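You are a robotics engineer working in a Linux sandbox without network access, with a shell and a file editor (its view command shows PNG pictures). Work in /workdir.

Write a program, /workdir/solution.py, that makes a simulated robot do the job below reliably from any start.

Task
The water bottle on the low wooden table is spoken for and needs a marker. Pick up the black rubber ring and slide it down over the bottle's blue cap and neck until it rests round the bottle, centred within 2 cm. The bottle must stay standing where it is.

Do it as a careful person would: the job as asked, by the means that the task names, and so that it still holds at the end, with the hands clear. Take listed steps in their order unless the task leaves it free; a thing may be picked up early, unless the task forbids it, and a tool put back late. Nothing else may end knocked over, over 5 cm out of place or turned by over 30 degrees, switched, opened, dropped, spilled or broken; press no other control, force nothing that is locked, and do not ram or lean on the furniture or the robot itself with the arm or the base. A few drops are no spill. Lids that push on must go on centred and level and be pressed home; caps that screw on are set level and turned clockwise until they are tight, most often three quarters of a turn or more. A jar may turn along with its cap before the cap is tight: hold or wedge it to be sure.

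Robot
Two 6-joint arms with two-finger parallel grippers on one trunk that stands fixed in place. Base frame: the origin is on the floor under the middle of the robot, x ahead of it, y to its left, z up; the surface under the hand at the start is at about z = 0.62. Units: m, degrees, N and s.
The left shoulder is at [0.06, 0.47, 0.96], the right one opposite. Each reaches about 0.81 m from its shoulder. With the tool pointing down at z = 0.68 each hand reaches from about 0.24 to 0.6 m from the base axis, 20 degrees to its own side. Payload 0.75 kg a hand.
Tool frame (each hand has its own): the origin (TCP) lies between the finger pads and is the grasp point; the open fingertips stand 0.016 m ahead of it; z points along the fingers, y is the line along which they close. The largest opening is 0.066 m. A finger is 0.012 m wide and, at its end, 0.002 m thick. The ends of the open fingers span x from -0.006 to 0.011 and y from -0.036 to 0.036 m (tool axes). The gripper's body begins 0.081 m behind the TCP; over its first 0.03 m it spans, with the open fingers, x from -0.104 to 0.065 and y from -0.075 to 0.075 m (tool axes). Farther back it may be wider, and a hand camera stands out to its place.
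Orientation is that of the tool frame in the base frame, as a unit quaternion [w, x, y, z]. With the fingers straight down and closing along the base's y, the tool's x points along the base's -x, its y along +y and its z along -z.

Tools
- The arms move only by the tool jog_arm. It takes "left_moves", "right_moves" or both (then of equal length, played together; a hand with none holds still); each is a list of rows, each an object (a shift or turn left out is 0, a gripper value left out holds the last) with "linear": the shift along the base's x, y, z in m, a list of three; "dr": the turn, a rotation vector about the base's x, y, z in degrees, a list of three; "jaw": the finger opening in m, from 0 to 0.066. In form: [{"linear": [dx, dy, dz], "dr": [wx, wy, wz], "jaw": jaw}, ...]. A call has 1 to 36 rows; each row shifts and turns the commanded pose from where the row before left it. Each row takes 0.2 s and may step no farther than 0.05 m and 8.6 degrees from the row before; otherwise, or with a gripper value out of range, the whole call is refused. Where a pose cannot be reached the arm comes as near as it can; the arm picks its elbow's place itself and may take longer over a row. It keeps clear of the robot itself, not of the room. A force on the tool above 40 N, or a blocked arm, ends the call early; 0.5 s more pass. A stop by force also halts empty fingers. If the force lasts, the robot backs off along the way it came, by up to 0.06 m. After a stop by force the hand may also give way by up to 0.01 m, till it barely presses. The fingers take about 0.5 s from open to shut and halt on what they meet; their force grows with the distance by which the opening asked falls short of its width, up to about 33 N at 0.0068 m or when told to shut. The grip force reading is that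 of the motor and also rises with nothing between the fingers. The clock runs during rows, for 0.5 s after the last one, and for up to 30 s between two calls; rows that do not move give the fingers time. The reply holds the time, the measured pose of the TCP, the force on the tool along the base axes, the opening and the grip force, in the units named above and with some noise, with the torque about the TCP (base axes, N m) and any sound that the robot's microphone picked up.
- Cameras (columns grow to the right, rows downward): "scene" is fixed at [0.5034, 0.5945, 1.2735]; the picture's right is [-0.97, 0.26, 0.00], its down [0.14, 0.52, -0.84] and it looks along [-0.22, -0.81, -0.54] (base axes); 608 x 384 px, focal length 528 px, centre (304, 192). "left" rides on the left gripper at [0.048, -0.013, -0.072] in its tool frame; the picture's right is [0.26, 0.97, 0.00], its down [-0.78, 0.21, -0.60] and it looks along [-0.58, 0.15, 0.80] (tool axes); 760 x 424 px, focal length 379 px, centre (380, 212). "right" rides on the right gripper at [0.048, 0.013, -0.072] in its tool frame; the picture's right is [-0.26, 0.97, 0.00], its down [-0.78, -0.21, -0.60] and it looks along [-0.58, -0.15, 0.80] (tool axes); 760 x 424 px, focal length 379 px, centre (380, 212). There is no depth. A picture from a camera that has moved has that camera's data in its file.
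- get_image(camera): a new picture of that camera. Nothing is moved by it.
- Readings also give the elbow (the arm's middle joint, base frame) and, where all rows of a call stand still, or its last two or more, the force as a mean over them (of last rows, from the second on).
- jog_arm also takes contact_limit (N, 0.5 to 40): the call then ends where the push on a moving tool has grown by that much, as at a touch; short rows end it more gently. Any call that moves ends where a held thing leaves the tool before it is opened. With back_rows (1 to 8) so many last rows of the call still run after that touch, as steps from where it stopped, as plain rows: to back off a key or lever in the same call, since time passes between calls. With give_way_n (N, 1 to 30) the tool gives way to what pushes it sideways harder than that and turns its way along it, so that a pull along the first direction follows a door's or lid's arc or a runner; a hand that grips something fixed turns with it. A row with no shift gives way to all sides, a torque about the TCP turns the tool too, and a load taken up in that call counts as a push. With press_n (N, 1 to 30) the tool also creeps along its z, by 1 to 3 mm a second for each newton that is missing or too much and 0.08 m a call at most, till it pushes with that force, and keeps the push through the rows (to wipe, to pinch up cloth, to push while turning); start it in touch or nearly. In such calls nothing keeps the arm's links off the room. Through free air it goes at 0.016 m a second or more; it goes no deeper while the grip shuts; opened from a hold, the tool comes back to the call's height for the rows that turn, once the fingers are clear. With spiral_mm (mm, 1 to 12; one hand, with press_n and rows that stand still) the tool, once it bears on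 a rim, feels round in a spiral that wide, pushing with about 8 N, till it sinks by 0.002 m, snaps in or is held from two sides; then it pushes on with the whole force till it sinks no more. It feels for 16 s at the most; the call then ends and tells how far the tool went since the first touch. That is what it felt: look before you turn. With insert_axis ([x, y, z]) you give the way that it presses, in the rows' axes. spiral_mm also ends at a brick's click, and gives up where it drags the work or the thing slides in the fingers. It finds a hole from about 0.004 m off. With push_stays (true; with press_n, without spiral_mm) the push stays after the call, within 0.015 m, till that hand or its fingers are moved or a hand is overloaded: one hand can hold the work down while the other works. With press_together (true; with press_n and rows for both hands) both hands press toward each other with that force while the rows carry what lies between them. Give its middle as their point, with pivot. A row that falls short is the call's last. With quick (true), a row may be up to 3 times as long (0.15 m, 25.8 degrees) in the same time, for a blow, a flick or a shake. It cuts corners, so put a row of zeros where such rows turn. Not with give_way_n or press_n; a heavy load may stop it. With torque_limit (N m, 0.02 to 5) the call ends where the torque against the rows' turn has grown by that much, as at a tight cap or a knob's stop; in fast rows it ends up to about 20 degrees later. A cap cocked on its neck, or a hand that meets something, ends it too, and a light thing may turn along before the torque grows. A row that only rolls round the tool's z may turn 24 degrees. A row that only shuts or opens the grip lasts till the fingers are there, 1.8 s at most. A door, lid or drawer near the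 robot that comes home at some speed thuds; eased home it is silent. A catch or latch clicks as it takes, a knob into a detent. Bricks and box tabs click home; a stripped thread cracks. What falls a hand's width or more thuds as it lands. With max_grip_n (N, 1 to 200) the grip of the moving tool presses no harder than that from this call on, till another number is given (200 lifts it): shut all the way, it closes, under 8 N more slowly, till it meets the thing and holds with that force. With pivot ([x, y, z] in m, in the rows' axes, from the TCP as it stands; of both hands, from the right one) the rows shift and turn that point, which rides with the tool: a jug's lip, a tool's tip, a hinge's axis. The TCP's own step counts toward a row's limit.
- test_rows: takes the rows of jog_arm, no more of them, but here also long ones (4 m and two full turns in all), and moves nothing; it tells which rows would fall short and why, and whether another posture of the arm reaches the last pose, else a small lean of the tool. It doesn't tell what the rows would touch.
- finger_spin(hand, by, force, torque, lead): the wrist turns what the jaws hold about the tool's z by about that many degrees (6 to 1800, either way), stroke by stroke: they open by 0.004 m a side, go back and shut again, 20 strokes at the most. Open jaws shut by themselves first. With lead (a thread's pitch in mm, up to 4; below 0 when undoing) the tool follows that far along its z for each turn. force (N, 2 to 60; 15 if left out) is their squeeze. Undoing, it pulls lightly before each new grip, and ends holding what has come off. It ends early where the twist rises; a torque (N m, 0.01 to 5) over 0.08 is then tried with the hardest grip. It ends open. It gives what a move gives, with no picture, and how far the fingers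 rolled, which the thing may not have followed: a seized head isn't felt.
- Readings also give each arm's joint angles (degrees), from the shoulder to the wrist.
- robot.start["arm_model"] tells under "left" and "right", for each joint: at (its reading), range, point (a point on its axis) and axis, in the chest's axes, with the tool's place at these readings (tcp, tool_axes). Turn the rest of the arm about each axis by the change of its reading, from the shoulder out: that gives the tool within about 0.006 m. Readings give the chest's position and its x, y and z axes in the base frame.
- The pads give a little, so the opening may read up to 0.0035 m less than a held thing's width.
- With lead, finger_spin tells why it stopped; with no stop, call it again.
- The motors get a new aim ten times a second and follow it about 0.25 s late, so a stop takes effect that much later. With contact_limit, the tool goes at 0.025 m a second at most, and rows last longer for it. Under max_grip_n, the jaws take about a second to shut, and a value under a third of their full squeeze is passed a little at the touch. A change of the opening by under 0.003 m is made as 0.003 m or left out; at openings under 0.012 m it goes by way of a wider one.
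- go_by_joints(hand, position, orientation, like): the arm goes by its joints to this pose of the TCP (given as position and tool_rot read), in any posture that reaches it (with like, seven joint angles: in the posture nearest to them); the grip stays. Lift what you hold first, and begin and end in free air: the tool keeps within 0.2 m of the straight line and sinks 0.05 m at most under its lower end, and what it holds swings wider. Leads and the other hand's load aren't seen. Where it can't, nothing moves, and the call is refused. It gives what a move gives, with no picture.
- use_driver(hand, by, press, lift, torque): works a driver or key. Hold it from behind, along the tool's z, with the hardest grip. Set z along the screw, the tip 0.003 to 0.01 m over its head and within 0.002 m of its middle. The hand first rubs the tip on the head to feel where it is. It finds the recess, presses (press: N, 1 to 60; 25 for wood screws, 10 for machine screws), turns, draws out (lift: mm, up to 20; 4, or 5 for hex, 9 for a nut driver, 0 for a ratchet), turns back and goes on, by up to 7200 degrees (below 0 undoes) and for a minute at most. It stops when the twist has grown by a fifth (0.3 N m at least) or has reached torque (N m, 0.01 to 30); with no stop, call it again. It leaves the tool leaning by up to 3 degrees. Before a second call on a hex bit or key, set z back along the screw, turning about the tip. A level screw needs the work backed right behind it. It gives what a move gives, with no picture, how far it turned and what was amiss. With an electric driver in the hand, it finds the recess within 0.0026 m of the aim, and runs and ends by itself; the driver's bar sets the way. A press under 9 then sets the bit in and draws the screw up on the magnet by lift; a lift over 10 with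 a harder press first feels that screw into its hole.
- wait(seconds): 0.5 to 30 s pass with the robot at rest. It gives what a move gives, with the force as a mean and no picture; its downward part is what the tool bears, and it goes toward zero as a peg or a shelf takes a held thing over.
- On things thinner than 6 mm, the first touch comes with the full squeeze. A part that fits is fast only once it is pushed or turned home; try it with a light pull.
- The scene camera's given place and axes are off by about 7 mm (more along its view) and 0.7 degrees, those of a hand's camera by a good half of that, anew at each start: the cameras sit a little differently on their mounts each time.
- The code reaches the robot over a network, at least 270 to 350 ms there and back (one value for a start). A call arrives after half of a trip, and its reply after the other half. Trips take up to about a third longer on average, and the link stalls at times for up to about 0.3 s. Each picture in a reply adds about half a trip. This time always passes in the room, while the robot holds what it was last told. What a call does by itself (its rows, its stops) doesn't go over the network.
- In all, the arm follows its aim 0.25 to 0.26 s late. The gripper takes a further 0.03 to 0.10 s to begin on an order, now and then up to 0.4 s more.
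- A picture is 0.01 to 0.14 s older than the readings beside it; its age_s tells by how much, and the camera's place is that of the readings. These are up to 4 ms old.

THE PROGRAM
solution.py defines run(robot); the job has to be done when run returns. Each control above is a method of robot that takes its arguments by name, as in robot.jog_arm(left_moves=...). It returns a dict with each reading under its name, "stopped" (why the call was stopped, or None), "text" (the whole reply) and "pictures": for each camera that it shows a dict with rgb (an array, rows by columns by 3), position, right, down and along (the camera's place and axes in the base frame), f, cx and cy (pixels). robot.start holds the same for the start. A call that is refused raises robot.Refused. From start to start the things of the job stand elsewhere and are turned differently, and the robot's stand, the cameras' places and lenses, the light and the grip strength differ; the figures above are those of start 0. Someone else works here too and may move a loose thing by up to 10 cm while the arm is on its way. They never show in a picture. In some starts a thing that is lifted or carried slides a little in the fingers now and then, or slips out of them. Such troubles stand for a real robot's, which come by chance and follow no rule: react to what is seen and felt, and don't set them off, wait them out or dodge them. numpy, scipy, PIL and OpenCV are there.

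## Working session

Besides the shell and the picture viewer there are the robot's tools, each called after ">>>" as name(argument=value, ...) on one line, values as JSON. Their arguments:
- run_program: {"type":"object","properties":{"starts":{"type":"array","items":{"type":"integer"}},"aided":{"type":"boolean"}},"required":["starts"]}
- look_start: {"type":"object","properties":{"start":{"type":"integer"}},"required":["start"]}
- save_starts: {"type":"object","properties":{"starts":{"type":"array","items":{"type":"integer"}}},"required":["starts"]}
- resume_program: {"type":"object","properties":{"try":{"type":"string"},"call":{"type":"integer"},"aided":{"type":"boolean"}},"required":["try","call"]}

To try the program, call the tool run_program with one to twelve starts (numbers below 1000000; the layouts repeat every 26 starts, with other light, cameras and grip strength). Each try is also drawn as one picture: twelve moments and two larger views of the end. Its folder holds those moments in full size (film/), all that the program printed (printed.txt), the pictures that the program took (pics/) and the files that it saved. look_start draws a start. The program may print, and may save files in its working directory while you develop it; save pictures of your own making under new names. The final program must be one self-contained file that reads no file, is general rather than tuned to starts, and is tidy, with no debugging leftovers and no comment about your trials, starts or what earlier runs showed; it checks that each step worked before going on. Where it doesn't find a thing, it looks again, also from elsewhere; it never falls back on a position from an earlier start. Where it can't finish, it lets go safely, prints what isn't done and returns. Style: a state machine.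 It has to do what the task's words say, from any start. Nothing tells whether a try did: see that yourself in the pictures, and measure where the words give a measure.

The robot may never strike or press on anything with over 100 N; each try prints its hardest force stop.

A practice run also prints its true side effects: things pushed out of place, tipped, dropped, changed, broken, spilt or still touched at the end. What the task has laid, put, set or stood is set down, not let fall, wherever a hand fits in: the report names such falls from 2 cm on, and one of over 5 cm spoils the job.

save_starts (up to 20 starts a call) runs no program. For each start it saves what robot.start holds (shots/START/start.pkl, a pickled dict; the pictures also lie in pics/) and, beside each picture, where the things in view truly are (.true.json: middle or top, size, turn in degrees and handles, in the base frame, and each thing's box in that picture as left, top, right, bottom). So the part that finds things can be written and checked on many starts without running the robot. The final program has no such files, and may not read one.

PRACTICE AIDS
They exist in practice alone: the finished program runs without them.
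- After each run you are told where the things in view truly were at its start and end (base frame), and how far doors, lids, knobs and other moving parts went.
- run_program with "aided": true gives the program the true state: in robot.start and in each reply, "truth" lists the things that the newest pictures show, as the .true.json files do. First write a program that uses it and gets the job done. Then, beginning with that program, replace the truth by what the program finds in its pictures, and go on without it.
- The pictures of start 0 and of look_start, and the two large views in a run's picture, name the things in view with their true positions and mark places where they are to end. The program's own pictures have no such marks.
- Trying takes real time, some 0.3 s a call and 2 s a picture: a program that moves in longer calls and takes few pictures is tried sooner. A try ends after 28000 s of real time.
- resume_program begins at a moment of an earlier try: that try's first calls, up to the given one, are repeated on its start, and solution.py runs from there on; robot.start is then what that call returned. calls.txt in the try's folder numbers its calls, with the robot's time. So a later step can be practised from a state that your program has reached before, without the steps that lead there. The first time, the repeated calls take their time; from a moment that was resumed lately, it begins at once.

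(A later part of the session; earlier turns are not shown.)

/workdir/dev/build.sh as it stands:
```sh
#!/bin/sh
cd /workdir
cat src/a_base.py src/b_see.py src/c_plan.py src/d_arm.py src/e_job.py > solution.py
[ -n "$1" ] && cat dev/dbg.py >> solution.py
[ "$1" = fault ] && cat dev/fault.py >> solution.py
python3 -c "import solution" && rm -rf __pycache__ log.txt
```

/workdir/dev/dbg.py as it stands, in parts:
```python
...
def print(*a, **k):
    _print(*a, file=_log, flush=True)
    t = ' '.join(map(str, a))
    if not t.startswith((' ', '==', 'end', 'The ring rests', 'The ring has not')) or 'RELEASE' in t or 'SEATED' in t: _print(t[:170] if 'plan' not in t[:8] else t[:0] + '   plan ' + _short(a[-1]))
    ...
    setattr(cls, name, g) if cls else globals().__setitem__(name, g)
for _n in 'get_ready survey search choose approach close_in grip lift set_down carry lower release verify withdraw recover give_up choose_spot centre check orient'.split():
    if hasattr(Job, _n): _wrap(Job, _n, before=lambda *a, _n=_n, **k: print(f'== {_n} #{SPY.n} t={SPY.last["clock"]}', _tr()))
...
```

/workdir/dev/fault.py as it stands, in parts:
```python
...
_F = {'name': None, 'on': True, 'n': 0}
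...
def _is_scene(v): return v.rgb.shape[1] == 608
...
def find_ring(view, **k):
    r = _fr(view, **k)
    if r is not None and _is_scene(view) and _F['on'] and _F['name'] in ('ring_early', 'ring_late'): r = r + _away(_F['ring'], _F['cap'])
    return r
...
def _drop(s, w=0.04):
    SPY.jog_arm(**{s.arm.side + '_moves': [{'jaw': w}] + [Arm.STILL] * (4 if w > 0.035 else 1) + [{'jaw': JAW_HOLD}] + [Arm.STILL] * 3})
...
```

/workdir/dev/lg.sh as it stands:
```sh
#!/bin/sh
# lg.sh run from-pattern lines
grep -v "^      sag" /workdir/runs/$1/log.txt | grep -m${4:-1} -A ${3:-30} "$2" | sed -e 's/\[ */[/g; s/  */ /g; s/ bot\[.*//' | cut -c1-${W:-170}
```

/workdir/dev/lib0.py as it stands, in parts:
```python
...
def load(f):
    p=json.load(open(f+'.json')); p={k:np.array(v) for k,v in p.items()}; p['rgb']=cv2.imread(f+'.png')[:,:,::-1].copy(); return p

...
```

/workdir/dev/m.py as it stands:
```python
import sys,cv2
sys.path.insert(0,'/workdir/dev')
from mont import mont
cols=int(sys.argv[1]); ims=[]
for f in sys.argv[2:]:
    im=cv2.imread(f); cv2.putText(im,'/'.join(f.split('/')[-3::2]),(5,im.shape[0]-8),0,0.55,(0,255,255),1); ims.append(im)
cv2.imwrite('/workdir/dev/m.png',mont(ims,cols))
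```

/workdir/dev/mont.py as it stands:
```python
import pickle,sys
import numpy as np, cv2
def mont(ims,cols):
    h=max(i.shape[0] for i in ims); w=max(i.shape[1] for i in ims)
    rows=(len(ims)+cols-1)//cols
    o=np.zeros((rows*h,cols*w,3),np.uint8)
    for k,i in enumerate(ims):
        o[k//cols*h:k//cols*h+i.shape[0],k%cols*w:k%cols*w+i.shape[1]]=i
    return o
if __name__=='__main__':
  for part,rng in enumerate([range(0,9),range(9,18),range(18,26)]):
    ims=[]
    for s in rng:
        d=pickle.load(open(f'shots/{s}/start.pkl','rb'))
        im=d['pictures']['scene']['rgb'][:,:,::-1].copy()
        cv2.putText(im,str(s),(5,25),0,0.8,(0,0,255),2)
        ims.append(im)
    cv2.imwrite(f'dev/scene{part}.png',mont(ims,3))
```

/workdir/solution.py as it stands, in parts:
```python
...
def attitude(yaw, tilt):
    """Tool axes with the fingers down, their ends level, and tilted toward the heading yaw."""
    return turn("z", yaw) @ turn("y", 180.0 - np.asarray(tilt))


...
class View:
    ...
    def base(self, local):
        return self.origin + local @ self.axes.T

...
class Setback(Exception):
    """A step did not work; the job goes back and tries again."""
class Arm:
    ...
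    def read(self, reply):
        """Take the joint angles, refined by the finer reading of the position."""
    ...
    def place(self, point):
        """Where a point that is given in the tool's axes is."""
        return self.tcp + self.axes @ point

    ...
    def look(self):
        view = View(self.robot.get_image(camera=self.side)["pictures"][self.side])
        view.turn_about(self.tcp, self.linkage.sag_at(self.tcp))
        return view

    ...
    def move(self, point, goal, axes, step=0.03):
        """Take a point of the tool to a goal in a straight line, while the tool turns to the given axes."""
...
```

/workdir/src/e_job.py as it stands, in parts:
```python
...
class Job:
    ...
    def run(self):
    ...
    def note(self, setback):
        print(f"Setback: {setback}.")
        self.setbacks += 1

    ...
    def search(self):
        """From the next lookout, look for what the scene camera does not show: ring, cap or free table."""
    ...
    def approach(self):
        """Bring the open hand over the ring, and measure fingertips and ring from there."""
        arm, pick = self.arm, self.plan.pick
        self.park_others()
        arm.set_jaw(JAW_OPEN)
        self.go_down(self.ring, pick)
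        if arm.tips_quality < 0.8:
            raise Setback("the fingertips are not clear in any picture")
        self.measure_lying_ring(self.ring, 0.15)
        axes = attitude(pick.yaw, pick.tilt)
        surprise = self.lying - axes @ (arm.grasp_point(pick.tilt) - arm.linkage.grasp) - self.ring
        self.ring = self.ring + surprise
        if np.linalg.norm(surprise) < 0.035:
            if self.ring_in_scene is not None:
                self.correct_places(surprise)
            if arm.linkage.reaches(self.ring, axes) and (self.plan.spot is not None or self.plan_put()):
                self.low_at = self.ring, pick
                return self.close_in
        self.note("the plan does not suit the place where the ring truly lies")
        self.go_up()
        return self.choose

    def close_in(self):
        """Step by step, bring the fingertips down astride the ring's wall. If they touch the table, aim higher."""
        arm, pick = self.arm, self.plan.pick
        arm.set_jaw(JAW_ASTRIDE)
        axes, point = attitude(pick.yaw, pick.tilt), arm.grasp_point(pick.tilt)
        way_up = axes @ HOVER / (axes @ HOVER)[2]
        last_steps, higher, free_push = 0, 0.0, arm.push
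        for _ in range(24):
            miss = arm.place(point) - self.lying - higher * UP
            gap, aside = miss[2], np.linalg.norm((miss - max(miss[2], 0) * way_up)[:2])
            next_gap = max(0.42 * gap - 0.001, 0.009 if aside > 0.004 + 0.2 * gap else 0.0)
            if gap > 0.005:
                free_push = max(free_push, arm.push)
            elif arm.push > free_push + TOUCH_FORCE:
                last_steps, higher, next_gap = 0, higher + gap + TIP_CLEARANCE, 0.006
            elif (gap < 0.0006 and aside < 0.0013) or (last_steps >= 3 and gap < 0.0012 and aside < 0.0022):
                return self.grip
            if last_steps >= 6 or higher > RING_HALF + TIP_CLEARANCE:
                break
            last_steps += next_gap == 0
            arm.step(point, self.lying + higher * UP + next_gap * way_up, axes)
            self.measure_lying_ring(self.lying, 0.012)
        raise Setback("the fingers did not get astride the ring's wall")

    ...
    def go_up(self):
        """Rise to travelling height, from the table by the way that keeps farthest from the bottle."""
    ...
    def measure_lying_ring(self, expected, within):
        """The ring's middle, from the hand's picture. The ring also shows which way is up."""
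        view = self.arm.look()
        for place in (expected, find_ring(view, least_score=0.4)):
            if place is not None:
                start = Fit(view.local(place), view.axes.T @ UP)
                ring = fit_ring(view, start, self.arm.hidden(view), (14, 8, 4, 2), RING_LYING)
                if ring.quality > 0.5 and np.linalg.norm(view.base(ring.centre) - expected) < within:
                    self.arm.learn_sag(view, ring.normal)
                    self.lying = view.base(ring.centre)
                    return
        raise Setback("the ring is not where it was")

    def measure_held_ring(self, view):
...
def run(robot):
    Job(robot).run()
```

```bash
cd /workdir && cp solution.py dev/solution_134.py && python3 - <<'E'
def sub(p,a,b):
    s=open(p).read(); assert s.count(a)==1,(p,a,s.count(a)); open(p,'w').write(s.replace(a,b))
p='src/e_job.py'
sub(p,'''        self.measure_lying_ring(self.ring, 0.15)
''','''        if not self.measure_lying_ring(self.ring, 0.15):
            return self.look_again
''')
sub(p,'''    def close_in(self):
''','''    def look_again(self):
        """Look from higher up for a ring that is not under the hand."""
        arm, pick = self.arm, self.plan.pick
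        self.note("the ring is not under the hand")
        arm.move(arm.linkage.grasp, (arm.place(arm.linkage.grasp) + pick.top) / 2, attitude(pick.yaw, pick.tilt))
        self.ring = find_ring(arm.look())
        self.go_up()
        return self.survey if self.ring is None else self.choose

    def close_in(self):
''')
sub(p,'''            self.measure_lying_ring(self.lying, 0.012)
''','''            if not self.measure_lying_ring(self.lying, 0.012):
                raise Setback("the ring is not where it was")
''')
sub(p,'''        """The ring's middle, from the hand's picture. The ring also shows which way is up."""''','''        """Measure the ring's middle, if the hand's picture shows it. The ring also shows which way is up."""''')
sub(p,'''                    self.lying = view.base(ring.centre)
                    return
        raise Setback("the ring is not where it was")
''','''                    self.lying = view.base(ring.centre)
                    return True
        return False
''')
sub('dev/dbg.py',"centre check orient'","centre check orient look_again'")
E
sh dev/build.sh dev && echo ok; cat dev/fault.py dev/fault2.py
```

```text
ok

# ---- fault injection, aided practice only
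_RINGS = {0: [0.362, 0.0], 1: [0.355, -0.058], 2: [0.339, 0.007], 3: [0.256, -0.238], 4: [0.312, 0.096], 5: [0.381, -0.137], 6: [0.474, 0.153], 7: [0.418, 0.02], 8: [0.347, -0.076], 9: [0.35, 0.002], 10: [0.446, -0.115], 11: [0.346, 0.005], 12: [0.4, 0.089], 13: [0.466, -0.159], 14: [0.307, -0.035], 15: [0.495, -0.051], 16: [0.408, -0.172], 17: [0.402, -0.145], 18: [0.384, 0.006], 19: [0.439, -0.006], 20: [0.288, 0.015], 21: [0.387, -0.031], 22: [0.38, 0.047], 23: [0.365, 0.075], 24: [0.36, -0.075], 25: [0.569, -0.138]}
_FAULT = {11: 'ring_early', 12: 'ring_late', 13: 'ring_closein', 14: 'cap_carry', 18: 'cap_lower', 19: 'cap_seat', 23: 'drop_lift', 2: 'drop_carry',
          6: 'slide', 7: 'drop_lower', 4: 'cap_early', 9: 'drop_carry'}
_F = {'name': None, 'on': True, 'n': 0}
_fr, _fcap = find_ring, find_cap
def _is_scene(v): return v.rgb.shape[1] == 608
def _away(p, q):
    d = unit((p - q) * LEVEL); return 0.08 * unit(d + np.array([d[1], -d[0], 0]))
def find_ring(view, **k):
    r = _fr(view, **k)
    if r is not None and _is_scene(view) and _F['on'] and _F['name'] in ('ring_early', 'ring_late'): r = r + _away(_F['ring'], _F['cap'])
    return r
def find_cap(view):
    r = _fcap(view)
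    if r is not None and _is_scene(view) and _F['on'] and _F['name'] in ('cap_carry', 'cap_early'): r = r + np.array([-0.04, 0.075, 0])
    return r
def _fire(*names):
    if _F['on'] and _F['name'] in names:
        _F['on'] = False; print('FAULT', _F['name']); return True
def _drop(s, w=0.04):
    SPY.jog_arm(**{s.arm.side + '_moves': [{'jaw': w}] + [Arm.STILL] * (4 if w > 0.035 else 1) + [{'jaw': JAW_HOLD}] + [Arm.STILL] * 3})
_wrap(Job, 'go_down', before=lambda s, *a: _fire('ring_early', 'cap_early'), after=lambda r, s, *a: _fire('ring_late'))
def _mlr(r, s, e, within):
    if within < 0.1 and _fire('ring_closein'): s.lying = s.lying + _away(_F['ring'], _F['cap']) / 2
_wrap(Job, 'measure_lying_ring', _mlr)
def _pp(r, s):
    if s.held is not None: _fire('cap_carry')
_wrap(Job, 'plan_put', _pp)
def _low(s):
    if _fire('cap_lower'): s.seat = s.seat + [-0.03, 0.06, 0]; s.cap = s.cap + [-0.03, 0.06, 0]
_wrap(Job, 'lower', before=_low)
def _cen(s):
    if _fire('cap_seat'): s.seat = s.seat + [-0.02, 0.03, 0]
_wrap(Job, 'centre', before=_cen)
def _mv(r, a, *x, **k):
    if JOB.held is None: return
    z = a.place(TIP)[2]
    if 0.66 < z < 0.72 and _fire('drop_lift'): _drop(JOB)
    if z > 0.88 and _fire('drop_carry'): _drop(JOB)
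    if 0.66 < z < 0.72 and _fire('slide'): _drop(JOB, 0.0315)
    if JOB.seat is not None and _fire('drop_lower'): _drop(JOB)
_wrap(Arm, 'move', _mv)
_run = run
def run(robot):
    T = {('ring' if 'ring' in t['name'] else t['name']): np.array(t['centre']) for t in robot.start['truth']}
    _F['ring'], _F['cap'] = T['ring'], T['water bottle']
    _F['name'] = _FAULT.get(min(_RINGS, key=lambda k: np.linalg.norm(T['ring'][:2] - _RINGS[k])))
    print('fault:', _F['name'])
    _run(robot)

# ---- fault injection 2: the ring is left on the cap or lost just above it
_G = {'on': True}
def _pop(s):
    _G['on'] = False; print('FAULT pop')
    SPY.jog_arm(**{s.arm.side + '_moves': [{'jaw': 0.031}, Arm.STILL, Arm.STILL, {'jaw': 0.035}, Arm.STILL, Arm.STILL, {'jaw': 0.039}] + [Arm.STILL] * 3})
def _shut(s):
    s.arm.read(SPY.jog_arm(**{s.arm.side + '_moves': [{'jaw': JAW_HOLD}] + [Arm.STILL] * 4}))
_seat_ring = Job.seat_ring
def seat_ring(s):
    nxt = _seat_ring(s)
    if not _G['on']: return nxt
    _pop(s)
    for _ in range(3):
        if s.arm.place(s.held_at)[2] < s.seat[2] + 0.0065: s.arm.nudge(s.held_at, s.seat + 0.010 * UP, gain=0)
    _shut(s)
    print('mode', _G['mode'])
    if _G['mode'] == 2: s.arm.squeeze = 3.0; return s.seat_ring
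    return s.lift_off if _G['mode'] else s.centre
Job.seat_ring = seat_ring
_run = run
def run(robot):
    _G['mode'] = int(robot.start['pictures']['scene']['rgb'].sum()) % 3
    _run(robot)
```

```bash
cd /workdir && python3 - <<'E'
p='dev/fault.py'; s=open(p).read()
s=s.replace("6: 'slide'","6: 'ring_off'").replace("JAW_HOLD","0.0").replace("def _drop(s, w=0.04)","def _drop(s, w=0.016)").replace("(4 if w > 0.035 else 1)","3")
s=s.replace("    return r\ndef find_cap","    if r is not None and _is_scene(view) and _F['name'] == 'ring_off': r = r + [0.03, -0.06, 0]\n    return r\ndef find_cap")
open(p,'w').write(s)
E
sh dev/build.sh fault && echo ok; python3 -c "print([2080+k for k in (11,12,13,14,18,19,23,2,6,7,4)], 2080%26)"
```

```text
ok
[2091, 2092, 2093, 2094, 2098, 2099, 2103, 2082, 2086, 2087, 2084] 0
```

>>> run_program(starts=[2091,2092,2093,2094,2098,2099,2086,2084,3010], aided=true)

```text
start 2091: the program ran to its end; ended at 169 s after 100 calls; force stops 0; side effects: none; picture: runs/135_start2091/film.png
truly, at the start (base frame, m): rubber sealing ring middle [0.346, 0.005, 0.623], turned 155.0 degrees; water bottle middle [0.42, 0.41, 0.733], turned 156.0 degrees; copper washer middle [0.46, -0.076, 0.622], turned 90.0 degrees
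truly, at the end (base frame, m): rubber sealing ring middle [0.42, 0.41, 0.849], turned -171.0 degrees; water bottle middle [0.42, 0.41, 0.733], turned 156.0 degrees; napkin middle [0.399, 0.9, 0.622], its own corners [[0.529, 0.839, 0.621], [0.527, 0.845, 0.622], [0.521, 0.841, 0.623], [0.519, 0.837, 0.624]], 26% lying open
fault: ring_early
FAULT ring_early
Setback: the ring or the bottle has moved.
   RELEASE miss [-0.42 -0.13  3.81] checks 2 protr 2.4 op 0.0065 # 93
   SEATED skew 1 [ 0.58 -0.62  0.39] q 0.85  ring[0.42, 0.41, 0.849] t1 bot[0.42, 0.41] t0

start 2092: the program ran to its end; ended at 131 s after 77 calls; force stops 0; side effects: none; picture: runs/135_start2092/film.png
truly, at the start (base frame, m): rubber sealing ring middle [0.4, 0.089, 0.623], turned 18.0 degrees; water bottle middle [0.324, 0.18, 0.733], turned 28.0 degrees; copper washer middle [0.462, -0.2, 0.622], turned 90.0 degrees
truly, at the end (base frame, m): rubber sealing ring middle [0.324, 0.18, 0.849], turned -10.0 degrees; water bottle middle [0.324, 0.18, 0.733], turned 28.0 degrees
fault: ring_late
FAULT ring_late
Setback: the plan does not suit the place where the ring truly lies.
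Setback: the ring or the bottle has moved.
   RELEASE miss [0.16 0.15 2.99] checks 2 protr 2.2 op 0.0059 # 70
   SEATED skew 0 [-0.65 -0.14  0.02] q 0.81  ring[0.324, 0.18, 0.849] t1 bot[0.324, 0.18] t0

start 2093: the program ran to its end; ended at 290 s after 192 calls; force stops 0; side effects: none; picture: runs/135_start2093/film.png
truly, at the start (base frame, m): rubber sealing ring middle [0.466, -0.159, 0.623], turned 102.0 degrees; water bottle middle [0.332, -0.001, 0.733], turned 84.0 degrees; copper washer middle [0.235, -0.236, 0.622], turned 45.0 degrees
truly, at the end (base frame, m): rubber sealing ring middle [0.333, -0.001, 0.849], turned 114.0 degrees; water bottle middle [0.332, -0.001, 0.733], turned 84.0 degrees
fault: ring_closein
FAULT ring_closein
Setback: the ring is not where it was.
   RELEASE miss [-0.14 -0.15  4.2 ] checks 3 protr 2.9 op 0.0061 # 185
   SEATED skew 3 [-1.14  0.17 -0.3 ] q 0.61  ring[0.333, -0.001, 0.849] t4 bot[0.332, -0.001] t0

start 2094: the program ran to its end; ended at 240 s after 150 calls; force stops 0; side effects: none; picture: runs/135_start2094/film.png
truly, at the start (base frame, m): rubber sealing ring middle [0.307, -0.035, 0.623], turned -121.0 degrees; water bottle middle [0.496, 0.101, 0.733], turned 123.0 degrees; copper washer middle [0.46, -0.131, 0.622], turned 90.0 degrees
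truly, at the end (base frame, m): rubber sealing ring middle [0.496, 0.101, 0.849], turned -83.0 degrees; water bottle middle [0.496, 0.101, 0.733], turned 124.0 degrees
fault: cap_carry
FAULT cap_carry
Setback: the bottle is not where it was.
   RELEASE miss [ 0.07 -0.04  4.03] checks 2 protr 2.3 op 0.0061 # 143
   SEATED skew 1 [-0.38 -0.38  0.32] q 0.91  ring[0.496, 0.101, 0.849] t1 bot[0.496, 0.101] t0

start 2098: the program ran to its end; ended at 114 s after 71 calls; force stops 0; side effects: none; picture: runs/135_start2098/film.png
truly, at the start (base frame, m): rubber sealing ring middle [0.384, 0.006, 0.623], turned -58.0 degrees; water bottle middle [0.557, 0.182, 0.733], turned 25.0 degrees; copper washer middle [0.46, -0.211, 0.622], turned 90.0 degrees
truly, at the end (base frame, m): rubber sealing ring middle [0.557, 0.183, 0.849], turned -50.0 degrees; water bottle middle [0.557, 0.182, 0.733], turned 25.0 degrees
fault: cap_lower
FAULT cap_lower
Setback: the cap is not where it was.
Setback: the bottle is not where it was.
   RELEASE miss [0.08 0.28 4.08] checks 1 protr 2.1 op 0.0062 # 64
   SEATED skew 1 [-0.1   0.71  0.  ] q 0.84  ring[0.557, 0.183, 0.849] t2 bot[0.557, 0.182] t0

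start 2099: the program ran to its end; ended at 526 s after 353 calls; force stops 1, the hardest at 40 N; side effects: none; picture: runs/135_start2099/film.png
truly, at the start (base frame, m): rubber sealing ring middle [0.439, -0.006, 0.623], turned 52.0 degrees; water bottle middle [0.343, 0.124, 0.733], turned -100.0 degrees
truly, at the end (base frame, m): rubber sealing ring middle [0.343, 0.124, 0.849], turned 52.0 degrees; water bottle middle [0.343, 0.124, 0.733], turned -100.0 degrees; napkin middle [0.349, 1.0, 0.622], its own corners [[0.479, 0.939, 0.621], [0.477, 0.945, 0.622], [0.471, 0.941, 0.623], [0.469, 0.937, 0.624]], 26% lying open
fault: cap_seat
Setback: the plan does not suit the place where the ring truly lies.
Setback: the bottle is not where it was.
FAULT cap_seat
Setback: the right arm was stopped: stopped in row 4 (right hand): the force on the tool passed its limit at 40 N (the readings are from after the stop); the commanded po
Setback: the hand has touched the cap.
   RELEASE miss [-0.27 -0.08  3.45] checks 6 protr 0.9 op 0.0058 # 345
   SEATED skew 0 [-0.15  0.16 -0.2 ] q 0.64  ring[0.343, 0.124, 0.849] t1 bot[0.343, 0.124] t0

start 2086: the program ran to its end; ended at 598 s after 224 calls; force stops 0; side effects: none; picture: runs/135_start2086/film.png
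truly, at the start (base frame, m): rubber sealing ring middle [0.474, 0.153, 0.623], turned 143.0 degrees; water bottle middle [0.397, 0.176, 0.733], turned 6.0 degrees; copper washer middle [0.46, -0.129, 0.622], turned 90.0 degrees
truly, at the end (base frame, m): rubber sealing ring middle [0.474, 0.153, 0.623], turned 143.0 degrees; water bottle middle [0.397, 0.176, 0.733], turned 6.0 degrees; napkin middle [0.399, 0.85, 0.622], its own corners [[0.529, 0.789, 0.621], [0.527, 0.795, 0.622], [0.521, 0.791, 0.623], [0.519, 0.787, 0.624]], 26% lying open
fault: ring_off
Setback: the ring is not under the hand.
Setback: the ring is not under the hand.
Setback: the ring is not under the hand.
Setback: the ring is not under the hand.
Setback: the ring is not under the hand.
Setback: the ring is not under the hand.
Setback: the ring is not under the hand.
Setback: the ring is not under the hand.
Setback: the ring is not under the hand.
Setback: the ring is not under the hand.
Setback: the ring is not under the hand.
Setback: the ring is not under the hand.
Setback: the ring is not under the hand.
Not done: the ring is not on the bottle.

start 2084: the program ran to its end; ended at 136 s after 79 calls; force stops 0; side effects: none; picture: runs/135_start2084/film.png
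truly, at the start (base frame, m): rubber sealing ring middle [0.312, 0.096, 0.623], turned -128.0 degrees; water bottle middle [0.281, 0.175, 0.733], turned 70.0 degrees; copper washer middle [0.41, -0.077, 0.622], turned 90.0 degrees
truly, at the end (base frame, m): rubber sealing ring middle [0.28, 0.174, 0.849], turned -70.0 degrees; water bottle middle [0.281, 0.175, 0.733], turned 70.0 degrees; napkin middle [0.349, 0.85, 0.622], its own corners [[0.479, 0.789, 0.621], [0.477, 0.795, 0.622], [0.471, 0.791, 0.623], [0.469, 0.787, 0.624]], 26% lying open
fault: cap_early
FAULT cap_early
Setback: the ring or the bottle has moved.
   RELEASE miss [-0.15  0.29  3.31] checks 2 protr 0.8 op 0.0047 # 72
   SEATED skew 7 [-0.85 -1.05 -0.37] q 0.69  ring[0.28, 0.174, 0.849] t8 bot[0.281, 0.175] t0

start 3010: the program ran to its end; ended at 268 s after 146 calls; force stops 0; side effects: none; picture: runs/135_start3010/film.png
truly, at the start (base frame, m): rubber sealing ring middle [0.288, 0.015, 0.623], turned -98.0 degrees; water bottle middle [0.499, 0.095, 0.733], turned 108.0 degrees
truly, at the end (base frame, m): rubber sealing ring middle [0.499, 0.095, 0.849], turned -9.0 degrees; water bottle middle [0.499, 0.095, 0.733], turned 108.0 degrees
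fault: None
Setback: the ring is not under the hand.
Setback: the plan does not suit the place where the ring truly lies.
   RELEASE miss [-0.05 -0.07  2.26] checks 3 protr 1.3 op 0.0065 # 139
   SEATED skew 0 [ 0.08 -0.18 -0.49] q 0.97  ring[0.499, 0.095, 0.849] t0 bot[0.499, 0.095] t0
```

```bash
cd /workdir && W=170 sh dev/lg.sh 135_start2086 "== choose" 24; python3 dev/m.py 2 $(ls runs/135_start2086/pics/*left.png | sed -n '2,3p')
```

```text
== choose #2 t=2.9 ring[0.474, 0.153, 0.623] t0
 plan [514.5 94.5 622.5] [408.48 177.88 845. ] Plan(cost=np.float64(0.15082187940138958), side='left', pick=Approach(cost=np.float64(15.868500031641423), yaw=np.float64(-
== approach #2 t=2.9 ring[0.474, 0.153, 0.623] t0
 mv #3 r n33 to [333.08 -843.34 981.9 ] err [2.61 -3.12 11.96] dq [-0.35 -0.59 -1.37 0.9 0.31 -0.4 ] load [0.31 1.37 -2.05 -0.9 1.85 0.54] F [-10.8, 16.0, -7.2] e1.68 op 
 jaw (0.05,) 0.0517 0.1 ring[0.474, 0.153, 0.623] t0
 mv #6 l n46 to [496.77 84.32 887.28] err [-3.12 2.13 -12.34] dq [0.09 1.59 -1.05 -1.02 2.04 0.42] load [-0.1 -1.59 1.05 0.98 -2. -0.62] F [-14.0, 15.2, 0.4] e1.45 op 51.
 mv #8 l n6 to [499.61 81.36 803.07] err [-0.82 -0.36 0.61] dq [-0.09 -0.15 0.19 0.07 -0.08 0.44] load [-0.01 -1.43 0.86 0.91 -1.92 -1.06] F [3.4, -2.4, 5.0] e1.78 op 51.
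 mv #10 l n7 to [499.16 82.88 682.08] err [-1.13 1.15 -1.05] dq [0.19 -0.08 0.24 -1.08 -0.12 0.85] load [-0.22 -1.36 0.63 1.99 -1.8 -1.91] F [-11.8, 13.8, 8.4] e1.69 op 5
 ring #12 [-16.48 -42.8 153.97] base [514.5 94.5 622.5] n [-0. 0.] q 0.00 ring[0.474, 0.153, 0.623] t0
 offset [0. 0. 0.]
== look_again #12 t=31.8 ring[0.474, 0.153, 0.623] t0
Setback: the ring is not under the hand.
 mv #13 l n7 to [499.67 80.36 786.01] err [-0.07 -2.12 -4.95] dq [-0.29 1.09 -1.14 0.31 0.78 -0.27] load [0.09 -2.45 1.77 1.68 -2.58 -1.64] F [0.3, -1.9, -8.7] e1.74 op 5
 mv #16 l n7 to [502.15 85.75 900.35] err [1.58 3.94 0.25] dq [0.25 -0.57 1.11 0.67 -0.88 -0.78] load [-0.18 -1.88 0.65 1. -1.7 -0.86] F [0.6, -1.0, -9.0] e1.55 op 51.7
== survey #16 t=39.8 ring[0.474, 0.153, 0.623] t0
 mv #19 l n58 to [329.88 841.65 972.94] err [-0.29 1.16 3.01] dq [-0.14 -1.2 1.28 0.58 -1.88 -0.5 ] load [-0.04 -0.68 -0.63 0.5 0.16 -0.11] F [-11.6, -15.9, -6.1] e1.80 o
== choose #20 t=54.2 ring[0.474, 0.153, 0.623] t0
 plan [514.5 94.5 622.5] [408.46 177.94 845. ] Plan(cost=np.float64(0.1494947208245474), side='left', pick=Approach(cost=np.float64(15.849700919889479), yaw=np.float64(-1
== approach #20 t=54.2 ring[0.474, 0.153, 0.623] t0
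 jaw (0.05,) 0.0517 0.1 ring[0.474, 0.153, 0.623] t0
 mv #23 l n58 to [501.51 82.77 898.8 ] err [1.28 0.74 -1.04] dq [0.12 0.96 -1.77 -0.34 2.02 0.42] load [-0.16 -1.68 1.16 0.81 -1.89 -0.67] F [-14.2, 16.2, -1.7] e1.42 op 
 mv #25 l n6 to [500.29 79.51 804.52] err [-0.11 -2.27 2.1 ] dq [-0.19 0.18 -0.85 -0.24 0.88 0.74] load [0.05 -1.86 2.01 1.05 -2.77 -1.41] F [2.9, -3.4, 5.8] e1.73 op 51.
 mv #27 l n8 to [496.83 83.03 681.36] err [-3.42 1.43 -1.76] dq [0.17 -0.39 1.11 -1.17 -0.97 1.15] load [-0.12 -1.47 0.9 2.22 -1.8 -2.57] F [-11.9, 12.6, 9.2] e1.73 op 51
 ring #29 [-16.82 -44.62 152.79] base [514.5 94.5 622.5] n [0. 0.] q 0.00 ring[0.474, 0.153, 0.623] t0
 offset [0. 0. 0.]
```

View /workdir/dev/m.png

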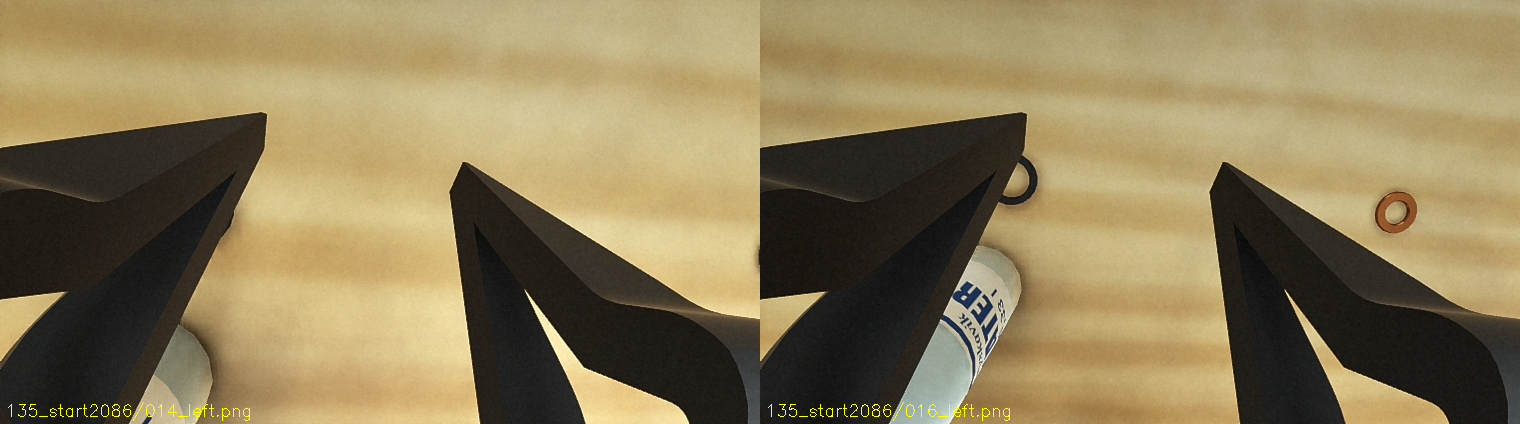

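```bash
cd /workdir && grep -E "^==|Setback|FAULT" runs/135_start2099/log.txt | sed 's/ ring.*//; s/ t=[0-9.]*//' | cut -c1-50 | tr '\n' ';' | sed 's/== //g'; echo; grep -v "^      sag" runs/135_start2099/log.txt | grep -B7 -A4 -E "arm was stopped|touched the cap" | sed -e 's/\[ */[/g; s/  */ /g; s/ bot\[.*//' | cut -c1-200
```

```text
get_ready #0 ;survey #0 ;choose #1 ;approach #1 ;Setback: the plan does not suit the place where th;choose #12 ;approach #12 ;close_in #20 ;grip #29 ;lift #31 ;carry #35 ;Setback: the bottle is not where it was.;recover #38 ;lift #39 ;carry #40 ;orient #43 ;lower #47 ;FAULT cap_seat;centre #52 ;Setback: the right arm was stopped: stopped in row;recover #67 ;lift #68 ;carry #70 ;orient #73 ;lower #78 ;centre #85 ;check #112 ;centre #114 ;Setback: the hand has touched the cap.;recover #145 ;lift #146 ;carry #148 ;orient #151 ;lower #156 ;centre #160 ;check #216 ;centre #218 ;check #258 ;centre #260 ;check #273 ;lower #276 ;centre #281 ;check #332 ;centre #334 ;check #343 ;release #345 ;verify #346 ;withdraw #349 ;
 mv #60 r n1 to [335. 150.98 858.52] err [0.06 -0.38 -1.51] dq [-0.01 0.17 -0.1 -0. 0.13 0. ] load [0.28 -0.23 -2.79 -1.24 0.92 0.58] F [-1.0, -1.6, -8.7] e-0.14 op 6.0
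 mv #61 r n1 to [334.61 150.56 853.21] err [-0.17 0.14 -0.84] dq [0.03 -0.42 1.09 -0.09 -0.99 0. ] load [0.25 0.19 -3.87 -1.15 1.92 0.58] F [-9.0, -18.7, -2.8] e-0.09 op 6.0
 mv #62 r n1 to [335.14 151.32 859.43] err [0.23 0.89 6.32] dq [0.02 -0.08 -0.99 -0. 0.82 -0.1 ] load [0.23 0.27 -2.9 -1.15 1.09 0.68] F [-9.5, -20.5, -3.4] e-0.13 op 6.0
 mv #63 r n1 to [335.35 151.4 855.04] err [0.45 0.71 0.94] dq [0. -0.34 0.63 -0.1 -0.79 0. ] load [0.23 0.61 -3.54 -1.05 1.88 0.68] F [-1.3, -2.7, 2.2] e-0.10 op 6.0
 mv #64 r n1 to [334.81 149.46 854.99] err [-0.16 -0.84 1.96] dq [-0.01 -0.01 -0.45 -0. 0.76 0. ] load [0.24 0.62 -3.09 -1.05 1.12 0.68] F [6.9, 14.9, 1.4] e-0.11 op 6.0
 mv #65 r n1 to [335.58 151.74 858.74] err [0.5 1.32 2.1 ] dq [0. -0.01 -0.25 0. -0.18 0. ] load [0.23 0.63 -2.84 -1.05 1.3 0.68] F [8.5, 20.3, 1.7] e-0.13 op 6.0
 mv #66 r n1 to [334.61 149.37 851.99] err [-0.62 -1.53 -5.23] dq [-0.01 0. 0.87 -0. -0.42 0. ] load [0.23 0.63 -3.71 -1.05 1.72 0.68] F [-0.7, -1.0, -2.6] e-0.08 op 6.0
Setback: the right arm was stopped: stopped in row 4 (right hand): the force on the tool passed its limit at 40 N (the readings are from after the stop); the commanded pose is now the measured one.
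== recover #67 t=108.0 ring[0.323, 0.155, 0.855] t3
 ring #68 [12.67 -22.39 92.61] base [317.88 154.78 854.51] n [-0.94 -2.57] q 0.99 ring[0.323, 0.155, 0.855] t3
== lift #68 t=108.0 ring[0.323, 0.155, 0.855] t3
 mv #69 r n6 to [334.43 149.46 905.15] err [0.44 0.34 5.53] dq [0.01 0.33 -1.66 -0.07 1.21 0.42] load [-0.01 -0.33 1.91 -0.04 -1.21 -0.13] F [-6.2, -17.6, -6.8] e-0.44 op 6.0
--
 mv #139 r n1 to [354.19 118.87 856.03] err [-0.33 -0.53 2.45] dq [0.01 -0.3 0.1 0. 0.22 0. ] load [-0. -0. -0.3 0.02 -0.47 0.1 ] F [-12.8, -28.7, -2.2] e0.29 op 6.0
 mv #140 r n1 to [355.74 121.44 862.48] err [0.88 1.84 5.09] dq [-0.02 -0. -0.85 0.09 0.35 0. ] load [0.02 -0. 0.54 -0.06 -0.83 0.1 ] F [-10.5, -20.7, -4.4] e0.24 op 6.0
 mv #141 r n1 to [355.64 119.51 858.95] err [0.26 -0.8 -1.63] dq [0. 0.02 0.24 -0.2 -0.09 0.1 ] load [0.02 -0.03 0.31 0.14 -0.74 -0. ] F [9.2, 17.2, 2.5] e0.26 op 6.0
 mv #142 r n1 to [355.05 119.48 857.85] err [-0.26 -0.24 -1.2 ] dq [0.03 0.01 0.19 -0.08 -0.13 0.1 ] load [-0.01 -0.04 0.13 0.22 -0.61 -0.1 ] F [-6.4, -16.5, -3.1] e0.27 op 6.0
 mv #143 r n1 to [354.21 118.78 852.83] err [-0.55 -0.16 -0.8 ] dq [-0. -0.33 0.84 0.1 -0.73 0. ] load [-0.01 0.29 -0.71 0.12 0.12 -0.1 ] F [3.6, 7.2, 4.0] e0.31 op 6.0
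 mv #144 r n1 to [354.93 119.92 859.75] err [0.24 0.81 6.13] dq [0. -0.08 -1. 0.09 0.97 -0.3 ] load [-0.01 0.37 0.29 0.03 -0.85 0.2 ] F [-10.9, -22.2, -4.8] e0.26 op 6.0
 mv #145 r n1 to [355.39 119.34 852.06] err [0.75 0.15 -1.59] dq [-0. -0.47 1.4 -0.3 -1.59 0.1 ] load [-0.01 0.84 -1.11 0.33 0.74 0.1 ] F [11.5, 24.9, 11.4] e0.32 op 6.0
Setback: the hand has touched the cap.
== recover #145 t=219.0 ring[0.344, 0.124, 0.85] t3
 ring #146 [12.83 -22.08 92.37] base [339.09 125.11 848.91] n [2.74 -1.17] q 0.54 ring[0.344, 0.124, 0.85] t3
 ring #146 [12.68 -21.91 91.69] base [338.8 124.65 849.39] n [3.49 -0.72] q 0.54 ring[0.344, 0.124, 0.85] t3
 ring #146 [12.66 -21.9 91.72] base [338.83 124.65 849.38] n [3.33 -0.7 ] q 0.58 ring[0.344, 0.124, 0.85] t3
```

```bash
cd /workdir && cat > dev/cs.py <<'E'
import sys,re,glob,pickle,numpy as np
R=[]
for r in sys.argv[1:]:
  for f in sorted(glob.glob(f'runs/{r}_*/state_*.pkl')):
    d=pickle.load(open(f,'rb')); run=f.split('/')[1]; st=None; E=[];F=[]
    for l in open(f'runs/{run}/log.txt'):
        if l.startswith('=='): st=l.split()[1]
        m=re.search(r'mv .* err \[(.*?)\].* F (\[.*?\])',l)
        if m and st=='centre': E.append(np.array(m[1].split(),float)); F.append(np.linalg.norm(eval(m[2])))
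    E=np.array(E); q=d['_arm']['q']
    R.append((q[2],f"{run[:3]}_{run[9:]} L{int(run[9:])%26} {d['_arm']['side'][0]} bend {q[2]:.0f} pitch {q[4]:.0f} n {len(E)} xy {np.sqrt((E[:,:2]**2).sum(1).mean()):.1f} z {E[:,2].std():.1f} F {max(F):.0f}"))
print('\n'.join(r for _,r in sorted(R)))
E
python3 dev/cs.py 123 133 135; grep -E "plan|offset" runs/135_start2099/log.txt | sed 's/np.float64//g; s/\(\.[0-9][0-9]\)[0-9]*/\1/g; s/  */ /g' | cut -c1-260
```

```text
135_2099 L19 r bend 36 pitch 56 n 241 xy 1.0 z 2.6 F 36
135_2094 L14 l bend 44 pitch 75 n 98 xy 0.9 z 2.3 F 29
123_2028 L0 l bend 45 pitch 53 n 52 xy 0.9 z 2.4 F 28
135_2093 L13 r bend 45 pitch 79 n 118 xy 0.9 z 2.7 F 30
133_2030 L2 l bend 47 pitch 51 n 45 xy 0.7 z 0.6 F 29
133_2031 L3 l bend 47 pitch 84 n 35 xy 0.9 z 1.4 F 28
123_2022 L20 l bend 47 pitch 67 n 9 xy 1.0 z 2.2 F 17
123_2023 L21 r bend 50 pitch 83 n 37 xy 0.8 z 0.9 F 22
135_2098 L18 l bend 50 pitch 65 n 7 xy 1.0 z 0.9 F 22
123_2024 L22 l bend 51 pitch 52 n 29 xy 0.9 z 1.5 F 24
123_2029 L1 l bend 51 pitch 50 n 32 xy 1.0 z 1.3 F 25
123_2019 L17 l bend 52 pitch 53 n 43 xy 1.1 z 2.2 F 26
135_3010 L20 l bend 52 pitch 63 n 56 xy 0.8 z 1.7 F 25
133_2033 L5 l bend 55 pitch 72 n 20 xy 0.7 z 1.4 F 18
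133_2038 L10 l bend 58 pitch 48 n 58 xy 0.7 z 1.9 F 26
133_2034 L6 l bend 69 pitch 78 n 32 xy 0.9 z 0.8 F 22
133_2032 L4 l bend 75 pitch 90 n 14 xy 1.2 z 0.7 F 17
133_2037 L9 l bend 78 pitch 68 n 7 xy 0.6 z 0.5 F 11
135_2084 L4 l bend 80 pitch 85 n 23 xy 1.0 z 0.4 F 16
133_2027 L25 l bend 86 pitch 68 n 13 xy 1.0 z 0.9 F 17
135_2092 L12 l bend 88 pitch 67 n 13 xy 0.8 z 0.8 F 15
133_2014 L12 l bend 92 pitch 61 n 44 xy 0.4 z 0.5 F 10
123_2014 L12 l bend 92 pitch 60 n 6 xy 0.6 z 0.8 F 8
123_2026 L24 l bend 99 pitch 58 n 19 xy 0.7 z 0.5 F 11
135_2091 L11 l bend 104 pitch 51 n 47 xy 0.5 z 0.3 F 12
133_2035 L7 l bend 106 pitch 43 n 23 xy 0.8 z 0.5 F 9
123_2013 L11 l bend 107 pitch 47 n 27 xy 0.7 z 0.5 F 15
123_2017 L15 l bend 108 pitch 41 n 24 xy 0.8 z 0.4 F 12
133_2039 L11 l bend 110 pitch 42 n 38 xy 0.5 z 0.5 F 14
123_2025 L23 l bend 113 pitch 58 n 6 xy 0.7 z 0.7 F 10
133_2036 L8 l bend 115 pitch 47 n 39 xy 0.7 z 0.5 F 12
 plan [424.5 -34.5 622.5] [329.67 87.33 845. ] Plan(cost=(3.14), side='right', pick=Approach(cost=(0.49), yaw=(50.05), tilt=(17.5), top=array([ 0.4 , -0.06, 0.9 ])), spot=None, put=Approach(cost=(3.02), yaw=(49.16), tilt=(17.5), top=array([0.31, 0.06, 0.9 ])))
Setback: the plan does not suit the place where the ring truly lies.
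 offset [0. 0. 0.]
 plan [443.59 -4.19 624.13] [329.67 87.33 845. ] Plan(cost=(3.51), side='right', pick=Approach(cost=(1.90), yaw=(50.51), tilt=(22.5), top=array([ 0.42, -0.03, 0.9 ])), spot=None, put=Approach(cost=(3.51), yaw=(64.16), tilt=(22.5), top=array([0.31, 0.05, 0.9 ])
 offset [-0.35 0.34 0.82]
```

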